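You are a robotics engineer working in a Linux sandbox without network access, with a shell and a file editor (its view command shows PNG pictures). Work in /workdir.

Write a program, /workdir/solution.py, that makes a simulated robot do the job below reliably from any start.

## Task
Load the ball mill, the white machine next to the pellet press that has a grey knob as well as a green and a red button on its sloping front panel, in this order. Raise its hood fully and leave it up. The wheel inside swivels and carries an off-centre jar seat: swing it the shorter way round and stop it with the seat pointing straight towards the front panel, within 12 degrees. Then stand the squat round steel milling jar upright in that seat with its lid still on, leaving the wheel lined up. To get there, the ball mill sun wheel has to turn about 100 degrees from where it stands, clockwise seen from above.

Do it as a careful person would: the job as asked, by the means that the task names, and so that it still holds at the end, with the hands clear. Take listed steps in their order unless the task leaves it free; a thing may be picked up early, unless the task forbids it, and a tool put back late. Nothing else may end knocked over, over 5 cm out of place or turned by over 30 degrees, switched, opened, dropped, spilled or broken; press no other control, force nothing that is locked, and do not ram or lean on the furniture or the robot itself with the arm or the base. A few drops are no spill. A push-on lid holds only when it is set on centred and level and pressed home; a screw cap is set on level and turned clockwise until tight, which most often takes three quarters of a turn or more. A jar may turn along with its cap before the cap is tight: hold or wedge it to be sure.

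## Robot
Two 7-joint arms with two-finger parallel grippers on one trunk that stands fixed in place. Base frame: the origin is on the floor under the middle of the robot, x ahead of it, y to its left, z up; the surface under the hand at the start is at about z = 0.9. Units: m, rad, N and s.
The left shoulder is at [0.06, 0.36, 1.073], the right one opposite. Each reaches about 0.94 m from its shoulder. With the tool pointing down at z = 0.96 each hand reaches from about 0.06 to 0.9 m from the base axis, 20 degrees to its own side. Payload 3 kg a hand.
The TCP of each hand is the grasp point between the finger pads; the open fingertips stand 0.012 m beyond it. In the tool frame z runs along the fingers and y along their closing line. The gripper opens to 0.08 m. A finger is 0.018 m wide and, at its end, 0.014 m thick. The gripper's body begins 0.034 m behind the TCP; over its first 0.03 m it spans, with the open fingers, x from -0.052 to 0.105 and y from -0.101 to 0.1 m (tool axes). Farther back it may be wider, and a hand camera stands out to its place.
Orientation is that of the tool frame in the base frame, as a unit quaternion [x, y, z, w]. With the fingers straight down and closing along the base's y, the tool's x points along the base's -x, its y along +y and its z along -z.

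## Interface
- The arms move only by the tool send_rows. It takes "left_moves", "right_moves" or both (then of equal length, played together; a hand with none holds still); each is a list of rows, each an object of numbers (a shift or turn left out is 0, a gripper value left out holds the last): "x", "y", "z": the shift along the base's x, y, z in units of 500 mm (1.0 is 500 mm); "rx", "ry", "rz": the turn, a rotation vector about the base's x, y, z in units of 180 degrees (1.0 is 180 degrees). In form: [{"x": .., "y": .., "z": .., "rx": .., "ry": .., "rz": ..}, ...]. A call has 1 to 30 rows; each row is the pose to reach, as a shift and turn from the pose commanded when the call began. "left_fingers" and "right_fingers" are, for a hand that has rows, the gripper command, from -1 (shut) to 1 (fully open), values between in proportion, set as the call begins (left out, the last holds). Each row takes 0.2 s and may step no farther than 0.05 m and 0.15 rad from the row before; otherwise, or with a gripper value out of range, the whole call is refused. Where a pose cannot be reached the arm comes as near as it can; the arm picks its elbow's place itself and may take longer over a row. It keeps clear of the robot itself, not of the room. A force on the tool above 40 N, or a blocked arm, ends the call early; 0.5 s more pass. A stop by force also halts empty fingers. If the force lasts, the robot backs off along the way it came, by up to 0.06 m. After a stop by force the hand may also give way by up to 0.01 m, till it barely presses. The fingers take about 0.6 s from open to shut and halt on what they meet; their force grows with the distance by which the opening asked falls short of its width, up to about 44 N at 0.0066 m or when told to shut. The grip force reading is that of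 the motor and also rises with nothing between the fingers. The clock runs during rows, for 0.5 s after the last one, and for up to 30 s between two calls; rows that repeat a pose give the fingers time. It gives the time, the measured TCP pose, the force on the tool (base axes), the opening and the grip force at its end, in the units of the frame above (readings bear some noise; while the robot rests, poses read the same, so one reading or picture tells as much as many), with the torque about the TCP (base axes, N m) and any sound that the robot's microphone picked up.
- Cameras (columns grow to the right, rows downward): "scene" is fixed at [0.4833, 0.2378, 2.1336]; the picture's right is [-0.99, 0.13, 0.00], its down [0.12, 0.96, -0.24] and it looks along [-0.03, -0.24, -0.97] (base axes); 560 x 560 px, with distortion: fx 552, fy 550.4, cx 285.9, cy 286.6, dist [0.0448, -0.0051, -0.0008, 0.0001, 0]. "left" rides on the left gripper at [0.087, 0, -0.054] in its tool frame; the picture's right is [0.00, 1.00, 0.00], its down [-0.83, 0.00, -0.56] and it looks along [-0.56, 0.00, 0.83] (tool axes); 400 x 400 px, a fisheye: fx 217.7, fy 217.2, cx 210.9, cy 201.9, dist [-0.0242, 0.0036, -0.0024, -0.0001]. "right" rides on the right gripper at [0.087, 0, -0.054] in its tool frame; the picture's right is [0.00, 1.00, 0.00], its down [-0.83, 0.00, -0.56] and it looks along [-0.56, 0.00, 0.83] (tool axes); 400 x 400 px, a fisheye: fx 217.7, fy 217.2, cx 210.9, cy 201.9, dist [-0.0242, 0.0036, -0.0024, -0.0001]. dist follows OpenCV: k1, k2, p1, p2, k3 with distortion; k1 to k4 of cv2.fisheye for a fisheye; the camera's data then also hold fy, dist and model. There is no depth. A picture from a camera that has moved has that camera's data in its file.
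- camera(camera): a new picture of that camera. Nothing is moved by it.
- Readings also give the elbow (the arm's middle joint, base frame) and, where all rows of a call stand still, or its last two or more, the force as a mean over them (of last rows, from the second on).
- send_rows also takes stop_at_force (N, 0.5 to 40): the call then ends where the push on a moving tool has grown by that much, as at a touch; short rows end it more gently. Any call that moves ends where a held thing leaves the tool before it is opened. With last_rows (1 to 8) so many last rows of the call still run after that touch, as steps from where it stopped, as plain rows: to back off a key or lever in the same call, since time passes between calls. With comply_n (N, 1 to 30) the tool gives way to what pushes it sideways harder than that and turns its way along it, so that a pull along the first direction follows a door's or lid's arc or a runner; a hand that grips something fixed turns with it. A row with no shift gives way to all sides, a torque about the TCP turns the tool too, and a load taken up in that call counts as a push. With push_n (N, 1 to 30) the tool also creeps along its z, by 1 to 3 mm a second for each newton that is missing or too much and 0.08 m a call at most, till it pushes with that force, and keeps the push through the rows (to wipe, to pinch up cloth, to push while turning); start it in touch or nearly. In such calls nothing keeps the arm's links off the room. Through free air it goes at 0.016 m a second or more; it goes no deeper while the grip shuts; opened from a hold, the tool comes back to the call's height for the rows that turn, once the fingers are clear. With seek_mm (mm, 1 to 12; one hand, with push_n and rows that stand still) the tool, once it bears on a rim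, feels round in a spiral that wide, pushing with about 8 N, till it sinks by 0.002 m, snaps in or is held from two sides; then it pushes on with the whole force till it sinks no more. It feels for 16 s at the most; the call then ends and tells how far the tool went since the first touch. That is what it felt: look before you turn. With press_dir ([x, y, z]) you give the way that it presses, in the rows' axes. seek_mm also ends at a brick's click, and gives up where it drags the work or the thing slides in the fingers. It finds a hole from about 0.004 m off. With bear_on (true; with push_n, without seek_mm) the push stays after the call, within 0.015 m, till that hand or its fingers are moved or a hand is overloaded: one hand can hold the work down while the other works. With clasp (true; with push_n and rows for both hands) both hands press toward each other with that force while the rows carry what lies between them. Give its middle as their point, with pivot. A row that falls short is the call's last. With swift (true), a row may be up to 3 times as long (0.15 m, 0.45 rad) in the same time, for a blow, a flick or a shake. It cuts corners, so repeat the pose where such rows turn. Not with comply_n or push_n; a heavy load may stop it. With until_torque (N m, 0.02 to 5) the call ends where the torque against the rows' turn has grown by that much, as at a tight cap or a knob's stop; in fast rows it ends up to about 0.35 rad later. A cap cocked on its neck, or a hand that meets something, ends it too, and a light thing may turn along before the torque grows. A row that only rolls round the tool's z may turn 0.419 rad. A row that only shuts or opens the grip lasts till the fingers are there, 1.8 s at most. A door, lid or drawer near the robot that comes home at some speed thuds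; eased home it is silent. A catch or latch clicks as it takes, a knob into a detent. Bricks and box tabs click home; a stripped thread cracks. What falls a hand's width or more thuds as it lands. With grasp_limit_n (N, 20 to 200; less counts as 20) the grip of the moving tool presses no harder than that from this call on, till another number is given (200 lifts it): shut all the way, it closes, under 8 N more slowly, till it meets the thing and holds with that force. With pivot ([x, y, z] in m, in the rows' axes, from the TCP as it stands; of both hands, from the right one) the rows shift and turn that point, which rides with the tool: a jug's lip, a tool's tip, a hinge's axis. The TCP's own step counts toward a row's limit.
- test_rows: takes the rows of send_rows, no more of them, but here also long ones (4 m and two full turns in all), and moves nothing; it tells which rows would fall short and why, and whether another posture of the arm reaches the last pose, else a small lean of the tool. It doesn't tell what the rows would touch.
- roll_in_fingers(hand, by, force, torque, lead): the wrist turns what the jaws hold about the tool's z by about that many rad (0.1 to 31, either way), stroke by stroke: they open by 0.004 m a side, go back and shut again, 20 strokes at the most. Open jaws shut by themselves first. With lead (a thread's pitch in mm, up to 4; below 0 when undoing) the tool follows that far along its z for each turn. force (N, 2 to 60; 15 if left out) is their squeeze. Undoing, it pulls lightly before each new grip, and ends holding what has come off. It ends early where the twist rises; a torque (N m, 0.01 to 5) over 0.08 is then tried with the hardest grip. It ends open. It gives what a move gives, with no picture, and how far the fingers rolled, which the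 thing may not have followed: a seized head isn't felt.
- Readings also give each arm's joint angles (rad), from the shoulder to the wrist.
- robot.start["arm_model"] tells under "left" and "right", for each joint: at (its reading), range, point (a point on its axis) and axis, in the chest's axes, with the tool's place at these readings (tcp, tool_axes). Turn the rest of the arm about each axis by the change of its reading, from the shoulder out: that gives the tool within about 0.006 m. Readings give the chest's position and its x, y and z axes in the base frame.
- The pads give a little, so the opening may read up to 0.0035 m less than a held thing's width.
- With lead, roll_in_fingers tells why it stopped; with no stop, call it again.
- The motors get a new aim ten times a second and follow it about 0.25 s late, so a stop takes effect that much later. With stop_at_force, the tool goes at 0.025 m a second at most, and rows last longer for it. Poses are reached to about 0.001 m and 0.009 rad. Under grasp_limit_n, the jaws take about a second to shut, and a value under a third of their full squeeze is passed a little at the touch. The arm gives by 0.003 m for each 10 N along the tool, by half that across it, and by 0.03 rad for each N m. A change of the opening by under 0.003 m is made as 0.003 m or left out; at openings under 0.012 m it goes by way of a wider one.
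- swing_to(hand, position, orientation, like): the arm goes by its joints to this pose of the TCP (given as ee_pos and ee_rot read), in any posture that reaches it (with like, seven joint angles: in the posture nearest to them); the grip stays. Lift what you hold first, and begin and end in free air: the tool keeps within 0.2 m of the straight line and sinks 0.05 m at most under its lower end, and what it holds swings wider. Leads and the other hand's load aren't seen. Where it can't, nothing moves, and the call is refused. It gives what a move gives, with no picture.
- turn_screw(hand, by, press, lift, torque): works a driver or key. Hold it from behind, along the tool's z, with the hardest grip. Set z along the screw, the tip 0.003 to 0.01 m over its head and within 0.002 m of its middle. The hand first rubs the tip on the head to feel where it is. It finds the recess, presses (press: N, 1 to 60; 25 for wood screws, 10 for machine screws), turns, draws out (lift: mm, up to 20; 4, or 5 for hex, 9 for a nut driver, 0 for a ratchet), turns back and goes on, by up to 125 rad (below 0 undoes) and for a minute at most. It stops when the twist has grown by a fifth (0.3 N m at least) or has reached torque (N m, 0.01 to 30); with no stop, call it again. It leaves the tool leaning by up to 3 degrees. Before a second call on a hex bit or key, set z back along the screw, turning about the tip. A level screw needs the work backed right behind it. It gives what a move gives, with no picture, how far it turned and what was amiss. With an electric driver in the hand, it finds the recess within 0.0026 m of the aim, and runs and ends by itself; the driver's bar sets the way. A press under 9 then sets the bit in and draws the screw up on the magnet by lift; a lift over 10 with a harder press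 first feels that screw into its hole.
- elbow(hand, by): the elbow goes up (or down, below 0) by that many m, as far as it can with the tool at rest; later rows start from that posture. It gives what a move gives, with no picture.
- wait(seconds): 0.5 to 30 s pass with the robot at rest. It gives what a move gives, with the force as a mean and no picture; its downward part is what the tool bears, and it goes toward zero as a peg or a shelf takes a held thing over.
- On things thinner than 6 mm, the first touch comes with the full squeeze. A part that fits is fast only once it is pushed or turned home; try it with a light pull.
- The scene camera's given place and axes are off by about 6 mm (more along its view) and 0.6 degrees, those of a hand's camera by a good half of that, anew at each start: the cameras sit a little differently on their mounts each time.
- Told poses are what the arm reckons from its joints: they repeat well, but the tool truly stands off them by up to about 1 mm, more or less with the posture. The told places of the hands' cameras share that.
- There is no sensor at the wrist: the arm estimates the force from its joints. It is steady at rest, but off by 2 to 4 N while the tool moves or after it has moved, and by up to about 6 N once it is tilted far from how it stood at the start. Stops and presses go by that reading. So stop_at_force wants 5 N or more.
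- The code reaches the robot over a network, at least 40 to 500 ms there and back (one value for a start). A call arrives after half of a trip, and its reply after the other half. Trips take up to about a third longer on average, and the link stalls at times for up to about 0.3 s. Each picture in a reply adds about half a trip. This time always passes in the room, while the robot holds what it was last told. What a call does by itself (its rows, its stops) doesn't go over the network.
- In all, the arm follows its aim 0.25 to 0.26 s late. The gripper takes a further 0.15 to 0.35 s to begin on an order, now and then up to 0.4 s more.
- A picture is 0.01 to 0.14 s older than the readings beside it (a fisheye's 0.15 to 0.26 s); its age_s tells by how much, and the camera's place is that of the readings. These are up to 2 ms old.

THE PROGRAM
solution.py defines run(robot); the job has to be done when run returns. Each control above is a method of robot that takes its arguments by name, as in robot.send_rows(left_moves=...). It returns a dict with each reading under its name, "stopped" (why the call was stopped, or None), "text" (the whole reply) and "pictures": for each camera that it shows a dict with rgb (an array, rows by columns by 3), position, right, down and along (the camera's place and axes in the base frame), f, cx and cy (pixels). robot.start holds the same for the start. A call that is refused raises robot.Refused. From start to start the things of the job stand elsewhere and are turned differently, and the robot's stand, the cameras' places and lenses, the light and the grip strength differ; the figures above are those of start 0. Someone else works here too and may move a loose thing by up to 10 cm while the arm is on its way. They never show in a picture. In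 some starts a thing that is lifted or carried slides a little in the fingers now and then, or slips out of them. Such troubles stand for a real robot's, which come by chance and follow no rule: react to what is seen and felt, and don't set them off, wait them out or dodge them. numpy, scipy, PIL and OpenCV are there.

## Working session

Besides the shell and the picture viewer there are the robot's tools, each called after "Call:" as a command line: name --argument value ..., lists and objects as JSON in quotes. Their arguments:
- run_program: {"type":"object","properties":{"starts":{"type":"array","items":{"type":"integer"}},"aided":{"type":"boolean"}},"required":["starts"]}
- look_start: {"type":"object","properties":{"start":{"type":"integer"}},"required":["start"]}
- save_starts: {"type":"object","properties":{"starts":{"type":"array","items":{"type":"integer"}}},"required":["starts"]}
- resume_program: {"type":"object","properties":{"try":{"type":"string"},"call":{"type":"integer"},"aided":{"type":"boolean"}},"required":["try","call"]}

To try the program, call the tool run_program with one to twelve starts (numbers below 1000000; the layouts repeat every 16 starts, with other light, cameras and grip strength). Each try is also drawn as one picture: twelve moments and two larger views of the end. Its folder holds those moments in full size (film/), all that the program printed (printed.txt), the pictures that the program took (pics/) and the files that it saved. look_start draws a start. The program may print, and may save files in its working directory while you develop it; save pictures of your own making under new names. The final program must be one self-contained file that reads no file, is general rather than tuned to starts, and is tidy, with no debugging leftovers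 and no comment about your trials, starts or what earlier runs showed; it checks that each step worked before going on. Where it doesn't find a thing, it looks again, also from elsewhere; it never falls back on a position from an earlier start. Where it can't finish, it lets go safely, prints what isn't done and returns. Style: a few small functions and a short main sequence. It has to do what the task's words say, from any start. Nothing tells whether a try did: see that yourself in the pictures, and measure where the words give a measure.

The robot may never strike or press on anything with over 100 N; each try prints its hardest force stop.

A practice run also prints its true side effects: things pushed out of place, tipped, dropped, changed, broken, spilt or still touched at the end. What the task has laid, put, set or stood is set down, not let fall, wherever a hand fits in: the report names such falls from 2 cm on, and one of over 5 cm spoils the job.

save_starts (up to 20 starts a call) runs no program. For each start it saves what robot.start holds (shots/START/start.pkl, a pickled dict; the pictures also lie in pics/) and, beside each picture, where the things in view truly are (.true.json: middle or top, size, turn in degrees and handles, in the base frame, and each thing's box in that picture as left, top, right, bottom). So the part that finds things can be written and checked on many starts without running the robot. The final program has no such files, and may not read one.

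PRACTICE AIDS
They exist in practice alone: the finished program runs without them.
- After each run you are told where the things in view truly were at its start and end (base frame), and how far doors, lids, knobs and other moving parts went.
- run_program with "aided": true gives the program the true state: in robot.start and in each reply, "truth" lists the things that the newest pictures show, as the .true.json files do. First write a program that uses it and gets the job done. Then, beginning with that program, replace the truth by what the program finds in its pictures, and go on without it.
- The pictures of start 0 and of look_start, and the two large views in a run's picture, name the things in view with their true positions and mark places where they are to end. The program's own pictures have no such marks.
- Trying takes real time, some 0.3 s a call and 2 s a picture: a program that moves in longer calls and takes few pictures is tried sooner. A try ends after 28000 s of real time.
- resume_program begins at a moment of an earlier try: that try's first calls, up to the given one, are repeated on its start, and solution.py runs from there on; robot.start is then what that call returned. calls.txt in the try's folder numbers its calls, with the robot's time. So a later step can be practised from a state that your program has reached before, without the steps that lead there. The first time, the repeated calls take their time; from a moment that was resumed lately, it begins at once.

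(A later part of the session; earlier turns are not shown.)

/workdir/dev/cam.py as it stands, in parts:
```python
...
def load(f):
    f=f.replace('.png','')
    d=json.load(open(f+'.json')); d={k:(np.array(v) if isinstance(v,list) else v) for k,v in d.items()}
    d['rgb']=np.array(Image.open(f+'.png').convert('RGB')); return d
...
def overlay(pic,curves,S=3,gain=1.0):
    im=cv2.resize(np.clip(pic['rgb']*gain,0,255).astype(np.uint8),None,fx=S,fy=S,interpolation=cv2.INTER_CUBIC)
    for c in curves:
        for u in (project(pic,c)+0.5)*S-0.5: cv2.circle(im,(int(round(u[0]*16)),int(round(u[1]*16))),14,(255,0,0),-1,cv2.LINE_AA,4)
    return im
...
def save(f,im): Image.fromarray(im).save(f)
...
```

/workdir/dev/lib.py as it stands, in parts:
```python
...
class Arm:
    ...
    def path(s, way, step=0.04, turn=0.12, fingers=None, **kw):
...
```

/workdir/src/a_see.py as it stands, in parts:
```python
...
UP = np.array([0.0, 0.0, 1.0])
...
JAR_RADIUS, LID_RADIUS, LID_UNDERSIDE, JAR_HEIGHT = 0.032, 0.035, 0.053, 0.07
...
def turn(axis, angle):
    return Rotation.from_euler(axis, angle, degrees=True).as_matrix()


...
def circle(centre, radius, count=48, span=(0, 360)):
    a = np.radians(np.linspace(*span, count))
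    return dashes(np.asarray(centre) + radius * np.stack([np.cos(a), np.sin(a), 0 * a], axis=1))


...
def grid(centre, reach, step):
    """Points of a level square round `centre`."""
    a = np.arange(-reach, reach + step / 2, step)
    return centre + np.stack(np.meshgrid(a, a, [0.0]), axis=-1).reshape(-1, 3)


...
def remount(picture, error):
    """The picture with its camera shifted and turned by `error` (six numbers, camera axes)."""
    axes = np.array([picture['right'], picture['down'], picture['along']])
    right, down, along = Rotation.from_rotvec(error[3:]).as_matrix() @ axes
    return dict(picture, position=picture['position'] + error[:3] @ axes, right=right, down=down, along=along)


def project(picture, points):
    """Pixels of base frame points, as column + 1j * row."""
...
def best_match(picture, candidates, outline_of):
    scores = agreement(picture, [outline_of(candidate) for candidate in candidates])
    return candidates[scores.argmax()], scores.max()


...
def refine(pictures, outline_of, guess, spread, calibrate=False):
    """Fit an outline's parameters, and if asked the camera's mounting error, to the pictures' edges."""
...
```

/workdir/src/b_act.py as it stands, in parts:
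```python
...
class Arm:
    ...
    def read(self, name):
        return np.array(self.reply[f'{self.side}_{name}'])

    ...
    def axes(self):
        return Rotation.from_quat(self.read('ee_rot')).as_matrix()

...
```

```bash
cd /workdir && cat > dev/h2.py <<'E'
import sys; sys.path.insert(0,'dev')
import cam, pickle, glob
exec(open('src/a_see.py').read())
np.set_printoptions(precision=4,suppress=True,linewidth=200)
err=np.array([0.0028,-0.0009,-0.0015,0.0009,0.0021,0.0038])
def views(run):
    L=pickle.load(open(f'runs/{run}/log.pkl','rb')); F=sorted(glob.glob(f'runs/{run}/pics/*_left.png'))
    C=[i for i,r in enumerate(L) if r['call']=='camera' and r['kw']['camera']=='left']
    for i,f in zip(C,F[-len(C):]):
        T={t['name']:t for t in L[i]['truth']}
        yield remount(cam.load(f),err),T,L[i-1]
def held(picture, pos, axes, height, body=True):
    near=(-60,60)
    parts=[circle([0,0,JAR_HEIGHT],LID_RADIUS),circle([0,0,LID_UNDERSIDE],LID_RADIUS,24,near)]+[circle([0,0,0],JAR_RADIUS,24,near)]*body
    shape=np.vstack(parts)-height*UP
    def pose(v):
        R=axes@np.diag([1,-1,-1])@turn('y',v[3])
        return pos+axes@v[:3],R
    def outline(v):
        p,R=pose(v); return p+shape@R.T
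    cands=np.array([[x,0,z,t] for x in np.arange(-0.009,0.0091,0.001) for z in np.arange(-0.006,0.0151,0.001) for t in range(-9,10,3)])
    g,s=best_match(picture,cands,outline)
    v,_=refine([picture],outline,g,[0.002,0.001,0.002,2])
    p,R=pose(v)
    return p-height*R[:,2],v,g,s,outline(v)
ims=[]
for run,h,body in (('018_start0',0.0445,1),('023_start0',0.0445,1),('027_start0',0.058,1),('028_start0',0.058,0)):
    for k,(p,T,r) in enumerate(views(run)):
        if run[:3] in('018','028') and k%4: continue
        if r['left_gripper_width']>0.075: continue
        pos=np.array(r['left_ee_pos']);axes=Rotation.from_quat(r['left_ee_rot']).as_matrix()
        foot,v,g,s,o=held(p,pos,axes,h,body)
        c=np.array(T['milling jar cap']['centre'])
        print(run,k,v,g,round(s,2),'true in hand',(c-pos)@axes+[0,0,0.0615-h],T['milling jar cap']['tilt'])
        if k==0 or (run[:3]=='023' and k==3): ims.append(cam.overlay(p,[o[:,0]],S=3,gain=1.5)[450:1150,250:1000])
cam.save('dev/a.png',np.hstack([ims[i] for i in (0,2,3)]))
ims=[]
for run,ks in (('011_start0',(8,12)),('028_start0',(0,))):
    for k,(p,T,r) in enumerate(views(run)):
        if k in ks:
            c=np.array(T['milling jar']['centre'])+[0,0,0.0265]
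            print([(rr,round(best_match(p,grid(c,0.004,0.0005),lambda s:circle(s,rr))[1],2)) for rr in np.arange(0.025,0.034,0.001).round(3).tolist()])
            u=project(p,c); im=cam.overlay(p,[circle(c,0.032,24)[:,0]],S=5,gain=1.2); x,y=int(u.real*5),int(u.imag*5)
            ims.append(im[y-300:y+300,x-300:x+300])
cam.save('dev/b.png',np.hstack(ims))
E
python3 dev/h2.py
```

```text
018_start0 0 [-0.0002  0.      0.0006 -2.0516] [-0.     0.     0.001 -3.   ] 0.45 true in hand [ 0.0013 -0.0006 -0.0001] 0
018_start0 4 [-0.0015 -0.      0.0001  0.9888] [-0.002  0.     0.001  0.   ] 0.66 true in hand [0.0008 0.0003 0.0005] 0
018_start0 8 [-0.0019 -0.0001  0.0008  0.6549] [-0.003  0.     0.002  0.   ] 0.65 true in hand [ 0.001  -0.0005  0.0001] 0
018_start0 12 [-0.0023  0.0001  0.0004  0.7026] [-0.002  0.     0.     0.   ] 0.62 true in hand [ 0.0013 -0.0003  0.    ] 0
023_start0 0 [-0.0022  0.0001  0.0008  0.5285] [-0.002  0.     0.001  0.   ] 0.67 true in hand [ 0.0013 -0.0002  0.0003] 0
023_start0 1 [-0.0023 -0.0001  0.0004  0.6977] [-0.004  0.     0.002  0.   ] 0.6 true in hand [ 0.0002 -0.0004 -0.    ] 0
023_start0 2 [-0.0021  0.      0.0006  0.2168] [-0.002  0.     0.001  0.   ] 0.6 true in hand [ 0.0005 -0.0005  0.0001] 0
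023_start0 3 [-0.0003 -0.0003  0.0036  0.7406] [-0.001  0.     0.005  0.   ] 0.65 true in hand [ 0.003  -0.0004  0.0029] 0
027_start0 0 [-0.0003 -0.001  -0.0004  0.1751] [-0.     0.    -0.001  0.   ] 0.62 true in hand [ 0.0005  0.0002 -0.0001] 0
027_start0 1 [ 0.0108  0.0015 -0.0064 -4.624 ] [ 0.008  0.    -0.004 -3.   ] 0.55 true in hand [ 0.0004 -0.0002 -0.0005] 0
027_start0 2 [ 0.0004 -0.0011 -0.0007 -0.0617] [-0.003  0.     0.001  3.   ] 0.55 true in hand [ 0.0008 -0.0001 -0.0007] 4
027_start0 3 [-0.     -0.0012 -0.0002  0.8327] [-0.003  0.     0.001  3.   ] 0.53 true in hand [ 0.0003 -0.0002 -0.0005] 9
027_start0 4 [-0.0005 -0.0011 -0.      0.8903] [-0.002  0.     0.     3.   ] 0.7 true in hand [ 0.0009 -0.      0.    ] 1
028_start0 0 [ 0.0006 -0.0009 -0.0009 -0.9244] [-0.001  0.     0.001  0.   ] 0.72 true in hand [ 0.0009 -0.      0.    ] 1
028_start0 4 [ 0.0006 -0.0011 -0.0011 -0.7174] [-0.     0.    -0.001  0.   ] 0.68 true in hand [ 0.0007 -0.0002 -0.0009] 0
028_start0 8 [ 0.0011 -0.0011 -0.0015 -0.8808] [ 0.001  0.    -0.002  0.   ] 0.65 true in hand [ 0.0011 -0.0001 -0.0008] 0
028_start0 12 [ 0.0007 -0.0011 -0.0017 -0.7065] [ 0.001  0.    -0.002  0.   ] 0.72 true in hand [ 0.0009 -0.0001 -0.0007] 0
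028_start0 16 [ 0.0002 -0.0011 -0.0009  0.7602] [-0.     0.    -0.001  0.   ] 0.73 true in hand [ 0.0008 -0.0006 -0.0006] 0
[(0.025, np.float64(0.99)), (0.026, np.float64(0.99)), (0.027, np.float64(0.99)), (0.028, np.float64(0.98)), (0.029, np.float64(0.96)), (0.03, np.float64(0.95)), (0.031, np.float64(0.92)), (0.032, np.float64(0.83)), (0.033, np.float64(0.76))]
[(0.025, np.float64(0.99)), (0.026, np.float64(0.99)), (0.027, np.float64(0.99)), (0.028, np.float64(0.99)), (0.029, np.float64(0.98)), (0.03, np.float64(0.97)), (0.031, np.float64(0.96)), (0.032, np.float64(0.93)), (0.033, np.float64(0.86))]
[(0.025, np.float64(0.71)), (0.026, np.float64(0.72)), (0.027, np.float64(0.72)), (0.028, np.float64(0.68)), (0.029, np.float64(0.54)), (0.03, np.float64(0.53)), (0.031, np.float64(0.54)), (0.032, np.float64(0.46)), (0.033, np.float64(0.56))]
```

View /workdir/dev/a.png

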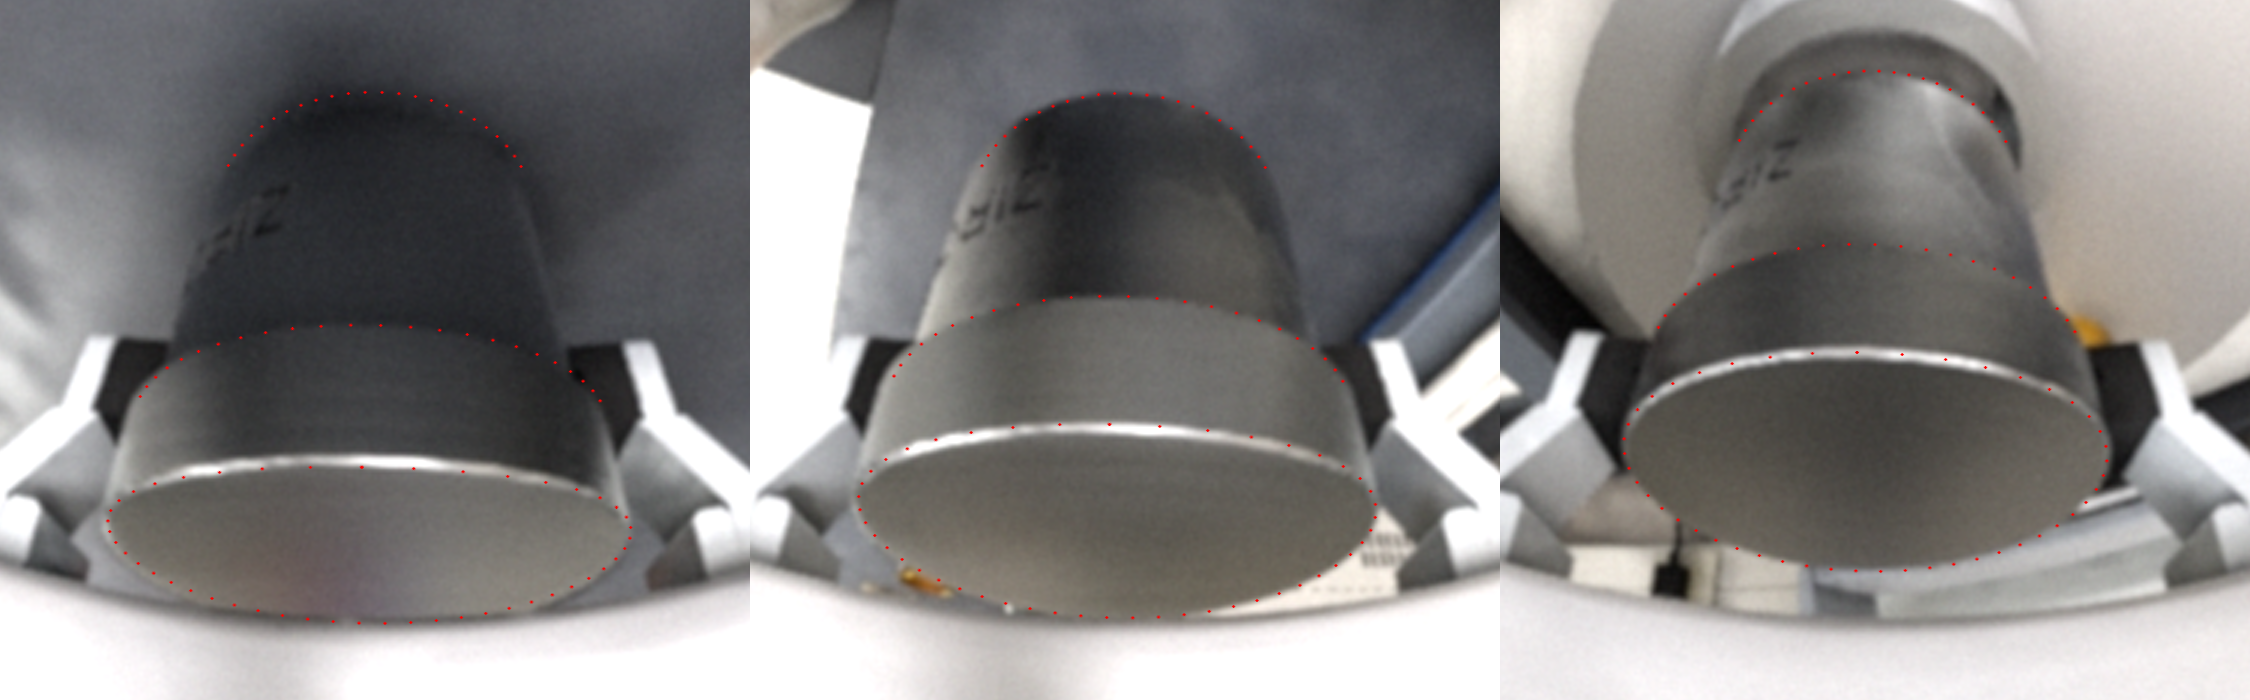

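View /workdir/dev/b.png

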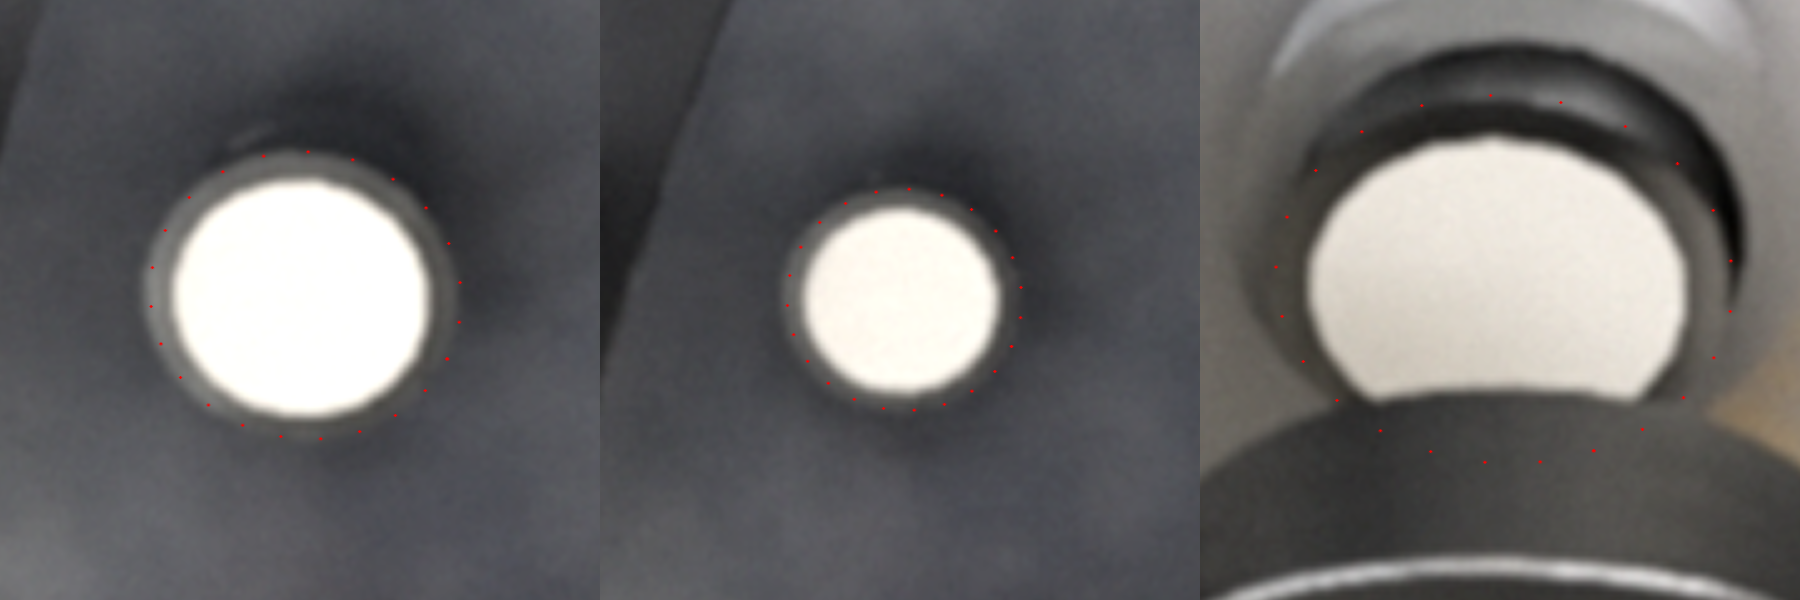

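```bash
cd /workdir && cat src/a_see.py
```

```text
"""Load the ball mill: raise its hood, line the wheel up, stand the milling jar in the seat.

Lengths are in metres and angles in degrees. Things are found by laying their outlines over the pictures.
"""
from typing import NamedTuple

import cv2
import numpy as np
from scipy.optimize import least_squares
from scipy.spatial.transform import Rotation

BENCH = 0.9
UP = np.array([0.0, 0.0, 1.0])

# The mill in its own frame: origin on the floor under the wheel's axis, x from the front panel to the hinge.
WHEEL_RADIUS, WHEEL_TOP = 0.14, 1.09
SEAT_OFFSET, SEAT_BORE, SEAT_RADIUS, SEAT_TOP = 0.07, 0.034, 0.044, 1.13
WEIGHT_OFFSET, WEIGHT_RADIUS, WEIGHT_TOP = 0.08, 0.035, 1.115
CHAMBER_FLOOR = (-0.177, 0.188, 0.177, 1.07)  # front, back, half width, height
HOOD_RIM, HOOD_TOP = (-0.188, 0.198, 0.187, 1.105), (-0.188, 0.198, 0.187, 1.2)
HINGE = np.array([0.208, 0.0, 1.105])
HANDLE = np.array([-0.222, 0.0, 1.15])
HOOD_BALANCED, HOOD_OPEN = 74, 100
HOUSING = [(-0.205, 0.22, 0.2, 1.105), (-0.265, 0.22, 0.2, 1.045), (-0.285, 0.22, 0.2, 0.98)]

# The jar, measured from the middle of its foot.
JAR_RADIUS, LID_RADIUS, LID_UNDERSIDE, JAR_HEIGHT = 0.032, 0.035, 0.053, 0.07

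# The robot in tool axes. Balls (x, y, z, radius) stand for the hand, and for the wrist of a left arm.
FULL_OPENING, FINGERTIP = 0.08, 0.012
WRIST, ARM_LENGTH = np.array([0.088, 0.0, -0.207]), 0.71
HAND_BALLS = np.array([(0, y, z, 0.03) for y in np.linspace(-0.075, 0.075, 7) for z in (-0.062, -0.09)]
                      + [(0, 0.045, 0, 0.012), (0, -0.045, 0, 0.012), (-0.033, 0, -0.06, 0.02),
                         (-0.033, 0, -0.08, 0.02), (0.087, 0, -0.058, 0.025), (0, 0, -0.14, 0.047)])
WRIST_BALLS = np.array([(0.088, 0, -0.207, 0.06), (0.088, -0.075, -0.207, 0.06), (0.19, 0, -0.25, 0.065)])

GRIP_HEIGHT = 0.0445  # the pads end just under the lid, which overhangs them
CARRY_HEIGHT = SEAT_TOP + GRIP_HEIGHT + 0.015
VIEW_HEIGHT = 1.2


class Trouble(Exception):
    """The job cannot go on."""


# ---------------------------------------------------------------- geometry

def turn(axis, angle):
    return Rotation.from_euler(axis, angle, degrees=True).as_matrix()


def tool(yaw, pitch=90.0, roll=0.0):
    """Tool axes with the fingers `pitch` below level; with no roll the camera is on the robot's side."""
    return turn('z', yaw) @ turn('y', pitch - 90) @ turn('z', roll) @ np.diag([-1.0, 1.0, -1.0])


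def dashes(points):
    """An outline is an array of short dashes, each a point on an edge and one just beside it."""
    return np.stack([points, points + 0.01 * np.gradient(points, axis=0, edge_order=2)], axis=1)


def circle(centre, radius, count=48, span=(0, 360)):
    a = np.radians(np.linspace(*span, count))
    return dashes(np.asarray(centre) + radius * np.stack([np.cos(a), np.sin(a), 0 * a], axis=1))


def rectangle(front, back, half, z):
    corners = np.array([[front, -half, z], [front, half, z], [back, half, z], [back, -half, z]])
    return np.vstack([dashes(np.linspace(corners[i - 1], corners[i], 26)[1:-1]) for i in range(4)])


class Mill(NamedTuple):
    x: float
    y: float
    yaw: float
    wheel: float  # how far the seat points anticlockwise of the front panel

    def place(self, points):
        return np.asarray(points) @ turn('z', self.yaw).T + [self.x, self.y, 0]

    def local(self, points):
        return (np.asarray(points) - [self.x, self.y, 0]) @ turn('z', self.yaw)

    def on_wheel(self, points):
        return self.place(np.asarray(points) @ turn('z', self.wheel).T)

    def on_hood(self, points, angle):
        return self.place(HINGE + (np.asarray(points) - HINGE) @ turn('y', angle).T)

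    def seat(self, z):
        return self.on_wheel([-SEAT_OFFSET, 0, z])

    def distance(self, points):
        """How far the points are from the housing."""
        p = self.local(points)
        return np.min([np.linalg.norm(p - np.clip(p, [front, -half, 0], [back, half, top]), axis=-1)
                       for front, back, half, top in HOUSING], axis=0)

    def outline(self):
        seat = [-SEAT_OFFSET, 0, SEAT_TOP]
        wheel = [circle([0, 0, WHEEL_TOP], WHEEL_RADIUS, 72), circle(seat, SEAT_BORE), circle(seat, SEAT_RADIUS),
                 circle([WEIGHT_OFFSET, 0, WEIGHT_TOP], WEIGHT_RADIUS)]
        return np.vstack([self.on_wheel(np.vstack(wheel)), self.place(rectangle(*CHAMBER_FLOOR))])


def grid(centre, reach, step):
    """Points of a level square round `centre`."""
    a = np.arange(-reach, reach + step / 2, step)
    return centre + np.stack(np.meshgrid(a, a, [0.0]), axis=-1).reshape(-1, 3)


# ---------------------------------------------------------------- vision

def remount(picture, error):
    """The picture with its camera shifted and turned by `error` (six numbers, camera axes)."""
    axes = np.array([picture['right'], picture['down'], picture['along']])
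    right, down, along = Rotation.from_rotvec(error[3:]).as_matrix() @ axes
    return dict(picture, position=picture['position'] + error[:3] @ axes, right=right, down=down, along=along)


def project(picture, points):
    """Pixels of base frame points, as column + 1j * row."""
    q = (points - picture['position']) @ np.array([picture['right'], picture['down'], picture['along']]).T
    side, depth, k = q[..., 0] + 1j * q[..., 1], q[..., 2], picture['dist']
    if picture['model'] == 'fisheye':
        angle = np.arctan2(abs(side), depth)
        p = side / (abs(side) + 1e-12) * angle * np.polyval([*k[::-1], 1], angle ** 2)
    else:
        p = side / depth
        p = p * np.polyval([k[4], k[1], k[0], 1], abs(p) ** 2)
    return picture['f'] * p.real + picture['cx'] + 1j * (picture['fy'] * p.imag + picture['cy'])


def trace(picture, outline):
    """Pixels of an outline, its unit normals there, and which of them the camera can see."""
    ends = project(picture, outline)
    pixels, along = ends[..., 0], ends[..., 1] - ends[..., 0]
    height, width = picture['rgb'].shape[:2]
    seen = (pixels.real > 4) & (pixels.real < width - 5) & (pixels.imag > 4) & (pixels.imag < height - 5)
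    if picture['model'] == 'fisheye':  # the lens's dark rim and the gripper's body hide the rest
        off = (pixels - picture['cx'] - 1j * picture['cy']) / picture['f']
        seen &= (abs(off) < 0.98) & (off.imag < 0.68 - 0.2 * off.real ** 2)
    return pixels, 1j * along / (abs(along) + 1e-12), seen


def sample(image, pixels):
    return image[np.clip(np.rint(pixels.imag).astype(int), 0, image.shape[0] - 1),
                 np.clip(np.rint(pixels.real).astype(int), 0, image.shape[1] - 1)]


def agreement(picture, outlines):
    """For each outline, how much of it lies on edges that run its way: 1 for all, about 0 for none."""
    image = cv2.GaussianBlur(picture['rgb'].astype(np.float32), (0, 0), 1.0)
    slope = (cv2.Sobel(image, -1, 1, 0) + 1j * cv2.Sobel(image, -1, 0, 1)) / 8
    field = (slope ** 2).sum(2) / ((abs(slope) ** 2).sum(2) + 12)
    scores = []
    for start in range(0, len(outlines), 2000):
        pixels, normals, seen = trace(picture, np.asarray(outlines[start:start + 2000]))
        scores.append(((sample(field, pixels) / (normals ** 2 + 1e-12)).real * seen).mean(1))
    return np.concatenate(scores)


def best_match(picture, candidates, outline_of):
    scores = agreement(picture, [outline_of(candidate) for candidate in candidates])
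    return candidates[scores.argmax()], scores.max()


def nearest_edges(picture, outline, reach):
    """The strongest edge within `reach` pixels of each dash, the dash's normal, and whether there is one."""
    pixels, normals, seen = trace(picture, outline)
    image = cv2.GaussianBlur(picture['rgb'].astype(np.float32), (0, 0), 0.7)
    offsets = np.arange(-reach - 1, reach + 1.01, 0.25)
    profile = 0
    for aside in (-1.5j, 0, 1.5j):
        at = (pixels[:, None] + normals[:, None] * (offsets + aside)).astype(np.complex64)
        profile = profile + cv2.remap(image, at.real.copy(), at.imag.copy(), cv2.INTER_CUBIC) / 3
    contrast = np.linalg.norm(profile[:, 4:] - profile[:, :-4], axis=2)
    peak = contrast.argmax(1)
    found = seen & (peak > 0) & (peak < contrast.shape[1] - 1) & (contrast.max(1) > 4)
    return pixels + normals * offsets[peak + 2], normals, found


def refine(pictures, outline_of, guess, spread, calibrate=False):
    """Fit an outline's parameters, and if asked the camera's mounting error, to the pictures' edges."""
    count = len(guess)
    guess, spread = np.r_[guess, np.zeros(6)], np.r_[spread, [0.003] * 3, [0.005] * 3]
    free = count + 6 * calibrate

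    def unpack(steps):
        values = guess + spread * np.r_[steps, np.zeros(len(guess) - free)]
        return values[:count], values[count:]

    def misfit(steps):
        values, error = unpack(steps)
        points = outline_of(values)[:, 0]
        return np.concatenate([((project(remount(picture, error), points) - at) / normals).real[found]
                               for picture, (at, normals, found) in zip(pictures, edges)] + [0.3 * steps])

    steps = np.zeros(free)
    for reach in (8, 6, 4, 3, 2, 2):
        values, error = unpack(steps)
        edges = [nearest_edges(remount(picture, error), outline_of(values), reach) for picture in pictures]
        steps = least_squares(misfit, steps, loss='soft_l1', f_scale=0.5).x
    return unpack(steps)


def colours(picture, points):
    return sample(picture['rgb'], project(picture, points)).astype(float)


def spot_wheel(picture, mill):
    """The mill with its wheel turned as the brass counterweight opposite the seat shows, or None."""
    weight = grid(np.array([WEIGHT_OFFSET, 0, WEIGHT_TOP]), 0.03, 0.005)
    mills = [mill._replace(wheel=angle) for angle in range(-180, 180)]
    red, green, blue = colours(picture, np.array([m.on_wheel(weight) for m in mills])).transpose(2, 0, 1)
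    brass = (np.minimum(red, green) > 1.5 * blue + 10).mean(1)
    return mills[brass.argmax()] if brass.max() > 0.4 else None


def spot_mill(picture, near, reach):
    """The mill with its wheel's axis within `reach` of `near`, or None."""
    rim = circle([0, 0, WHEEL_TOP], WHEEL_RADIUS)
    (x, y, _), score = best_match(picture, grid(np.array([*near, 0]), reach, 0.004), lambda spot: rim + spot)
    yaw, _ = best_match(picture, range(-40, 41), lambda a: Mill(x, y, a, 0).place(rectangle(*CHAMBER_FLOOR)))
    return spot_wheel(picture, Mill(x, y, yaw, 0)) if score > 0.4 else None


def spot_jar(picture, mill, near, reach):
    """The foot of the jar that stands on the bench within `reach` of `near`, or None."""
    spots = grid(np.array([*near[:2], BENCH]), reach, min(0.004, reach / 15))
    spots = spots[mill.distance(spots) > JAR_RADIUS / 2]
    lid = circle(JAR_HEIGHT * UP, LID_RADIUS, 40)
    foot, score = best_match(picture, spots, lambda spot: lid + spot)
    if score < 0.68:
        return None
    (x, y), _ = refine([picture], lambda xy: lid + [*xy, BENCH], foot[:2], [0.005, 0.005])
    return np.array([x, y, BENCH])


def spot_clutter(picture, near):
    """Where coloured things, such as the rack of tubes, stand round `near`."""
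    points = grid(np.array([*near[:2], BENCH + 0.09]), 0.2, 0.008)
    rgb = colours(picture, points)
    return points[rgb.max(1) > 2 * rgb.min(1) + 25]
```

```bash
cd /workdir && cat src/b_act.py && cat src/z_log.py && cat mk.sh mkx.sh
```

```text
# ---------------------------------------------------------------- arms

class Arm:
    """One arm with its gripper and camera."""

    def __init__(self, robot, side):
        self.robot, self.side, self.reply = robot, side, robot.start
        self.outward = 1 if side == 'left' else -1
        self.shoulder = np.add(robot.start['chest position'], robot.start['arm_model'][side]['point'][1])
        self.camera_error = np.zeros(6)

    def read(self, name):
        return np.array(self.reply[f'{self.side}_{name}'])

    @property
    def position(self):
        return self.read('ee_pos')

    @property
    def axes(self):
        return Rotation.from_quat(self.read('ee_rot')).as_matrix()

    def heading(self, position):
        away = position - self.shoulder
        return np.degrees(np.arctan2(away[1], away[0]))

    def reaches(self, position, pitch=90.0):
        wrist = position + tool(self.heading(position), pitch) @ WRIST
        return np.linalg.norm(wrist - self.shoulder) < ARM_LENGTH

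    def within_reach(self, position):
        """The position, drawn in towards the shoulder as far as a hand that points down needs."""
        while not self.reaches(position):
            position = position - turn('z', self.heading(position)) @ [0.005, 0, 0]
        return position

    def follow(self, poses, fingers=None, **options):
        """Play one row for each (position, axes); True if nothing stopped the arm."""
        rows = [np.r_[(position - self.position) / 0.5, Rotation.from_matrix(axes @ self.axes.T).as_rotvec() / np.pi]
                for position, axes in poses]
        options[f'{self.side}_moves'] = [dict(zip(('x', 'y', 'z', 'rx', 'ry', 'rz'), row.tolist())) for row in rows]
        if fingers is not None:
            options[f'{self.side}_fingers'] = 2 * fingers / FULL_OPENING - 1
        self.reply = self.robot.send_rows(**options)
        if self.reply['stopped']:
            print(self.reply['stopped'])
        return not self.reply['stopped']

    def try_move(self, position, axes=None, step=0.04, **options):
        """Go straight to a pose; True if nothing stopped the arm."""
        axes = self.axes if axes is None else axes
        for _ in range(6):
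            shift, spin = position - self.position, Rotation.from_matrix(axes @ self.axes.T).as_rotvec()
            count = int(max(np.linalg.norm(shift) / step, np.linalg.norm(spin) / 0.12)) + 1
            poses = [(self.position + shift * part, Rotation.from_rotvec(spin * part).as_matrix() @ self.axes)
                     for part in np.arange(1, count + 1)[:25] / count]
            if not self.follow(poses, **options):
                return False
            if count == len(poses):
                return True
        return False

    def move(self, position, axes=None, **options):
        if not self.try_move(position, axes, **options):
            raise Trouble(f'the {self.side} arm was stopped on its way')

    def rise(self, height, **options):
        self.move(self.within_reach(np.r_[self.position[:2], max(height, self.position[2])]), **options)

    def grip(self, opening, **options):
        """Drive the fingers to `opening` and return the width at which they stop."""
        self.follow([(self.position, self.axes)] * 4, fingers=opening, **options)
        return self.read('gripper_width')

    def raw_picture(self):
        self.reply = self.robot.wait(seconds=0.5)
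        return self.robot.camera(camera=self.side)['pictures'][self.side]

    def look(self):
        return remount(self.raw_picture(), self.camera_error)

    def look_down(self, position, turned=0.0):
        position = self.within_reach(position)
        self.move(position, tool(self.heading(position) + turned), fingers=FULL_OPENING)
        return self.look()

    def park(self):
        """Lift the hand and draw it back to its own side, out of the scene camera's way."""
        spot = self.shoulder + [0.25, 0.18 * self.outward, 0.33]
        self.rise(spot[2] - 0.04 if self.reaches(self.position * [1, 1, 0] + spot[2] * UP) else VIEW_HEIGHT)
        self.move(spot, tool(0), fingers=FULL_OPENING)


def pictures_of(robot, arm, spots):
    """The scene camera's picture, then the hand camera's from each spot, for as long as more are wanted."""
    yield robot.camera(camera='scene')['pictures']['scene']
    for spot in spots:
        yield arm.look_down(np.array(spot))


# ---------------------------------------------------------------- finding the mill

def find_mill(robot, arm):
    for picture in pictures_of(robot, arm, [(0.45, 0.2, 1.42), (0.45, 0.0, 1.42), (0.55, 0.1, 1.36)]):
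        mill = spot_mill(picture, (0.65, 0.1), 0.35)
        if mill:
            arm.move(mill.place([-0.2, 0, 1.36]), tool(0))
            mill = spot_mill(arm.look_down(mill.place([-0.085, 0, 1.26])), mill[:2], 0.05)
        if mill:
            return survey(arm, mill, 1.26)
    raise Trouble('the ball mill was not found')


def survey(arm, mill, height=VIEW_HEIGHT):
    """Measure the mill with the hand turned three ways, which also calibrates the hand's camera."""
    spot = arm.within_reach(mill.place([-0.085, 0, height]))
    for turns in ((75, -75, 0), (-50, 50, 15)):
        pictures = []
        for turned in turns:
            arm.move(spot, tool(arm.heading(spot) + turned), fingers=FULL_OPENING)
            pictures.append(arm.raw_picture())
        guess = spot_wheel(remount(pictures[-1], arm.camera_error), mill) or mill
        values, error = refine(pictures, lambda v: Mill(*v).outline(), guess, [0.01, 0.01, 3, 6], calibrate=True)
        found = Mill(*values)
        if min(agreement(remount(picture, error), [found.outline()])[0] for picture in pictures) > 0.35:
            arm.camera_error = error
            return found
    raise Trouble('the wheel could not be measured')


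# ---------------------------------------------------------------- the hood

def hood_angle(arm, mill):
    """How far the hood is open, seen from in front of the space that it sweeps."""
    arm.move(mill.place([-0.26, 0, 1.36]), tool(mill.yaw, 35), fingers=0)
    box = np.vstack([rectangle(*HOOD_RIM), rectangle(*HOOD_TOP)])
    angle, score = best_match(arm.look(), np.arange(0, HOOD_OPEN + 4, 0.5), lambda a: mill.on_hood(box, a))
    print(f'hood at {angle:.1f} degrees {score:.2f}')
    return angle


def lift_by_handle(arm, mill, start):
    """Take the hood by its bar and lift it to where it balances, or as near to that as the arm reaches."""
    def pitch(angle):
        return 35 - 20 * angle / HOOD_BALANCED

    def pose(angle, back=0.0):
        axes = tool(mill.yaw, pitch(angle), -90)
        return mill.on_hood(HANDLE, angle) - back * axes[:, 2], axes

    arm.move(*pose(start, 0.07), fingers=0.04)
    if arm.try_move(*pose(start), step=0.01) and 0.005 < arm.grip(0, grasp_limit_n=20) < 0.015:
        end = max(a for a in range(HOOD_BALANCED + 1) if arm.reaches(pose(a)[0], pitch(a)))
        arm.follow([pose(a) for a in np.linspace(start, end, 31)[1:]])
    arm.grip(0.035)
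    arm.move(arm.position - 0.07 * arm.axes[:, 2], step=0.02)


def push_hood(arm, mill, start):
    """The handle goes out of reach, so ease the hood to its stop with the fingertips on its side's rim."""
    rim = np.array([0.0, HOOD_RIM[2] - 0.004, HOOD_RIM[3]])

    def pose(angle):
        axes = tool(mill.yaw, 20)
        return mill.on_hood(rim, angle) - 0.018 * axes[:, 2], axes

    arm.move(*pose(start - 12), fingers=0)
    arm.move(*pose(start - 4), step=0.01)
    arm.follow([pose(a) for a in np.linspace(start - 4, HOOD_OPEN + 0.5, 31)[1:]])
    arm.move(arm.position - 0.05 * arm.axes[:, 2])


def raise_hood(arm, mill):
    for _ in range(6):
        angle = hood_angle(arm, mill)
        if angle > HOOD_OPEN - 2.5:
            return
        (lift_by_handle if angle < 50 else push_hood)(arm, mill, angle)
    raise Trouble('the hood would not go all the way up')


# ---------------------------------------------------------------- the wheel

def swing_wheel(arm, mill):
    """Put the fingertips into the seat and lead it round to the front by the shorter way."""
    def pose(angle, height=SEAT_TOP - 0.004):
        return mill._replace(wheel=angle).seat(height), tool(mill.yaw - 10, 75)

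    start = (mill.wheel + 180) % 360 - 180
    arm.move(*pose(start, SEAT_TOP + 0.04), fingers=0.028)
    if arm.try_move(*pose(start), step=0.005, stop_at_force=8):
        play = 4 * np.sign(start)
        arm.follow([pose(a) for a in np.linspace(start, -play, 26)[1:]] + [pose(-play)] * 2 + [pose(0)])
    arm.rise(VIEW_HEIGHT, step=0.02)


def line_up_wheel(arm, mill):
    for _ in range(4):
        swing_wheel(arm, mill)
        mill = survey(arm, mill)
        print(f'seat {mill.wheel:.1f} degrees off the front')
        if abs(mill.wheel) < 5:
            return mill
    raise Trouble('the wheel would not line up')


# ---------------------------------------------------------------- the jar

def find_jar(robot, arm, mill):
    """The jar's foot and the clutter round it."""
    middle = mill.place([-0.1, -0.25, 0])
    spots = [mill.place([x, y, 1.3]) for x, y in ((-0.25, -0.3), (-0.2, -0.45), (-0.3, -0.1), (-0.1, -0.3))]
    for picture in pictures_of(robot, arm, spots):
        jar = spot_jar(picture, mill, middle, 0.36)
        if jar is not None:
            return jar, spot_clutter(picture, jar)
    raise Trouble('the jar was not found standing on the bench')


def clearance(arm, foot, yaw, mill, clutter):
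    """The least gap round the hand and wrist when they hold a jar at `foot`."""
    grasp = foot + GRIP_HEIGHT * UP
    balls = np.vstack([grasp + HAND_BALLS[:, :3] @ tool(yaw).T,
                       grasp + WRIST_BALLS[:, :3] * [1, arm.outward, 1] @ tool(arm.heading(foot)).T])
    gaps = mill.distance(balls)
    if len(clutter):
        offsets = balls[:, None] - clutter
        offsets[..., 2] = np.maximum(offsets[..., 2] - 0.035, 0)
        gaps = np.minimum(gaps, np.linalg.norm(offsets, axis=2).min(1))
    return (gaps - np.r_[HAND_BALLS[:, 3], WRIST_BALLS[:, 3]]).min()


def best_grasp(arm, foot, mill, clutter):
    """The gap and the hand's yaw for the roomiest grasp at `foot`; plenty of room counts as 0.03."""
    if not arm.reaches(foot + 0.17 * UP):
        return -1.0, 0.0
    yaws = arm.heading(foot) + np.array(sorted(range(-100, 101, 5), key=abs))
    gaps = [min(clearance(arm, foot, yaw, mill, clutter), 0.03) for yaw in yaws]
    return max(gaps), yaws[np.argmax(gaps)]


def choose_arm(arms, jar, mill, clutter):
    """An arm that can take the jar, if possible one that also reaches the seat."""
    def merit(arm):
        gap, _ = best_grasp(arm, jar, mill, clutter)
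        return gap > 0.002, arm.reaches(mill.seat(CARRY_HEIGHT)), min(gap, 0.012)
    return max(arms, key=merit)


def holds_jar(arm):
    return abs(arm.read('gripper_width') - 2 * JAR_RADIUS + 0.0005) < 0.0035


def pick_jar(arm, jar, mill):
    """Take the jar by its body, just under the lid, and lift it; False if it was not where it had been."""
    picture = arm.look_down(jar * [1, 1, 0] + (VIEW_HEIGHT + 0.03) * UP)
    jar = spot_jar(picture, mill, jar, 0.14)
    if jar is None:
        return False
    gap, yaw = best_grasp(arm, jar, mill, spot_clutter(picture, jar))
    print('grasp', arm.side, jar, gap, yaw)
    if gap < 0:
        return False
    arm.move(arm.within_reach(jar + 0.27 * UP), tool(yaw))
    arm.move(jar + 0.15 * UP)
    jar = spot_jar(arm.look(), mill, jar, 0.02)
    print('close', jar)
    if jar is None:
        return False
    arm.move(jar + 0.11 * UP, tool(yaw))
    if not arm.try_move(jar + GRIP_HEIGHT * UP, tool(yaw), step=0.004, stop_at_force=8):
        return False
    arm.grip(0, grasp_limit_n=200)
    if not holds_jar(arm):
        arm.grip(FULL_OPENING)
        return False
    return (arm.try_move(jar + 0.17 * UP, step=0.015)
            and arm.try_move(arm.within_reach(jar * [1, 1, 0] + CARRY_HEIGHT * UP), step=0.02) and holds_jar(arm))


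def set_aside(arm, other, mill, clutter):
    """Stand the jar on the bench in front of the mill, where the other arm can take it."""
    spots = [mill.place([-0.345, y, BENCH]) for y in np.arange(-0.3, -0.1, 0.02)]
    foot = max(spots, key=lambda spot: min(best_grasp(a, spot, mill, clutter)[0] for a in (arm, other)))
    axes = tool(best_grasp(arm, foot, mill, clutter)[1])
    if arm.try_move(foot * [1, 1, 0] + CARRY_HEIGHT * UP, axes, step=0.02) and arm.try_move(foot + 0.07 * UP, step=0.02):
        arm.try_move(foot + (GRIP_HEIGHT - 0.001) * UP, axes, step=0.002, stop_at_force=12)
    arm.grip(FULL_OPENING)


def seat_jar(arm, mill):
    seat = mill.seat(CARRY_HEIGHT)
    axes = tool(arm.heading(seat))
    if not arm.try_move(seat, axes, step=0.02):
        return False
    arm.move(seat, axes)
    arm.look()
    arm.move(mill.seat(SEAT_TOP + GRIP_HEIGHT + 0.004), axes, step=0.004)
    arm.look()
    ok = arm.try_move(mill.seat(SEAT_TOP + FINGERTIP + 0.0015), axes, step=0.0015, stop_at_force=8)
    arm.look()
    if ok:
        arm.grip(FULL_OPENING)
    return ok


def load_jar(robot, arms, mill):
    left, right = arms
    surveyed = {left: mill}
    for _ in range(6):
        left.park()
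        jar, clutter = find_jar(robot, right, mill)
        arm = choose_arm(arms, jar, mill, clutter)
        if arm not in surveyed:
            surveyed[arm] = survey(arm, mill)
        mill = surveyed[arm]
        if pick_jar(arm, jar, mill):
            if not arm.reaches(mill.seat(CARRY_HEIGHT)):
                set_aside(arm, left if arm is right else right, mill, clutter)
            elif seat_jar(arm, mill):
                arm.rise(VIEW_HEIGHT + 0.04, step=0.02)
                arm.look()
                arm.park()
                return
        arm.park()
    raise Trouble('the jar could not be stood in the seat')


def run(robot):
    arms = left, right = Arm(robot, 'left'), Arm(robot, 'right')
    try:
        for arm in arms:
            arm.park()
        mill = find_mill(robot, left)
        print(mill, left.camera_error)
        raise_hood(left, mill)
        mill = line_up_wheel(left, mill)
        print(mill, left.camera_error)
        load_jar(robot, arms, mill)
    except (Trouble, robot.Refused) as trouble:
        print('Not done:', trouble)


_run = run
class _Spy:
    def __init__(s, robot):
        s.r, s.start, s.Refused, s.log = robot, robot.start, robot.Refused, []
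    def __getattr__(s, name):
        def call(**kw):
            out = getattr(s.r, name)(**kw)
            rec = {k: v for k, v in out.items() if k != 'pictures'}
            rec['call'], rec['kw'] = name, kw
            s.log.append(rec)
            return out
        return call
def run(robot):
    import pickle, builtins
    np.set_printoptions(precision=4, suppress=True, linewidth=200)
    spy = _Spy(robot); lines = []
    globals()['print'] = lambda *a: lines.append(f'[{len(spy.log)}] ' + ' '.join(map(str, a)))
    try: _run(spy)
    finally:
        pickle.dump(spy.log, open('log.pkl', 'wb'))
        open('notes.txt', 'w').write('\n'.join(lines) + '\n')
#!/bin/sh
cd /workdir
if [ "$1" = final ]; then cat src/a_see.py src/b_act.py > solution.py; else cat src/a_see.py src/b_act.py src/z_log.py > solution.py; fi
python3 -c "import ast;ast.parse(open('solution.py').read())"
#!/bin/sh
# experiment build: library + experiment's run + spy
cd /workdir
cat src/a_see.py src/b_act.py $1 src/z_log.py > solution.py
python3 -c "import ast;ast.parse(open('solution.py').read())"
```

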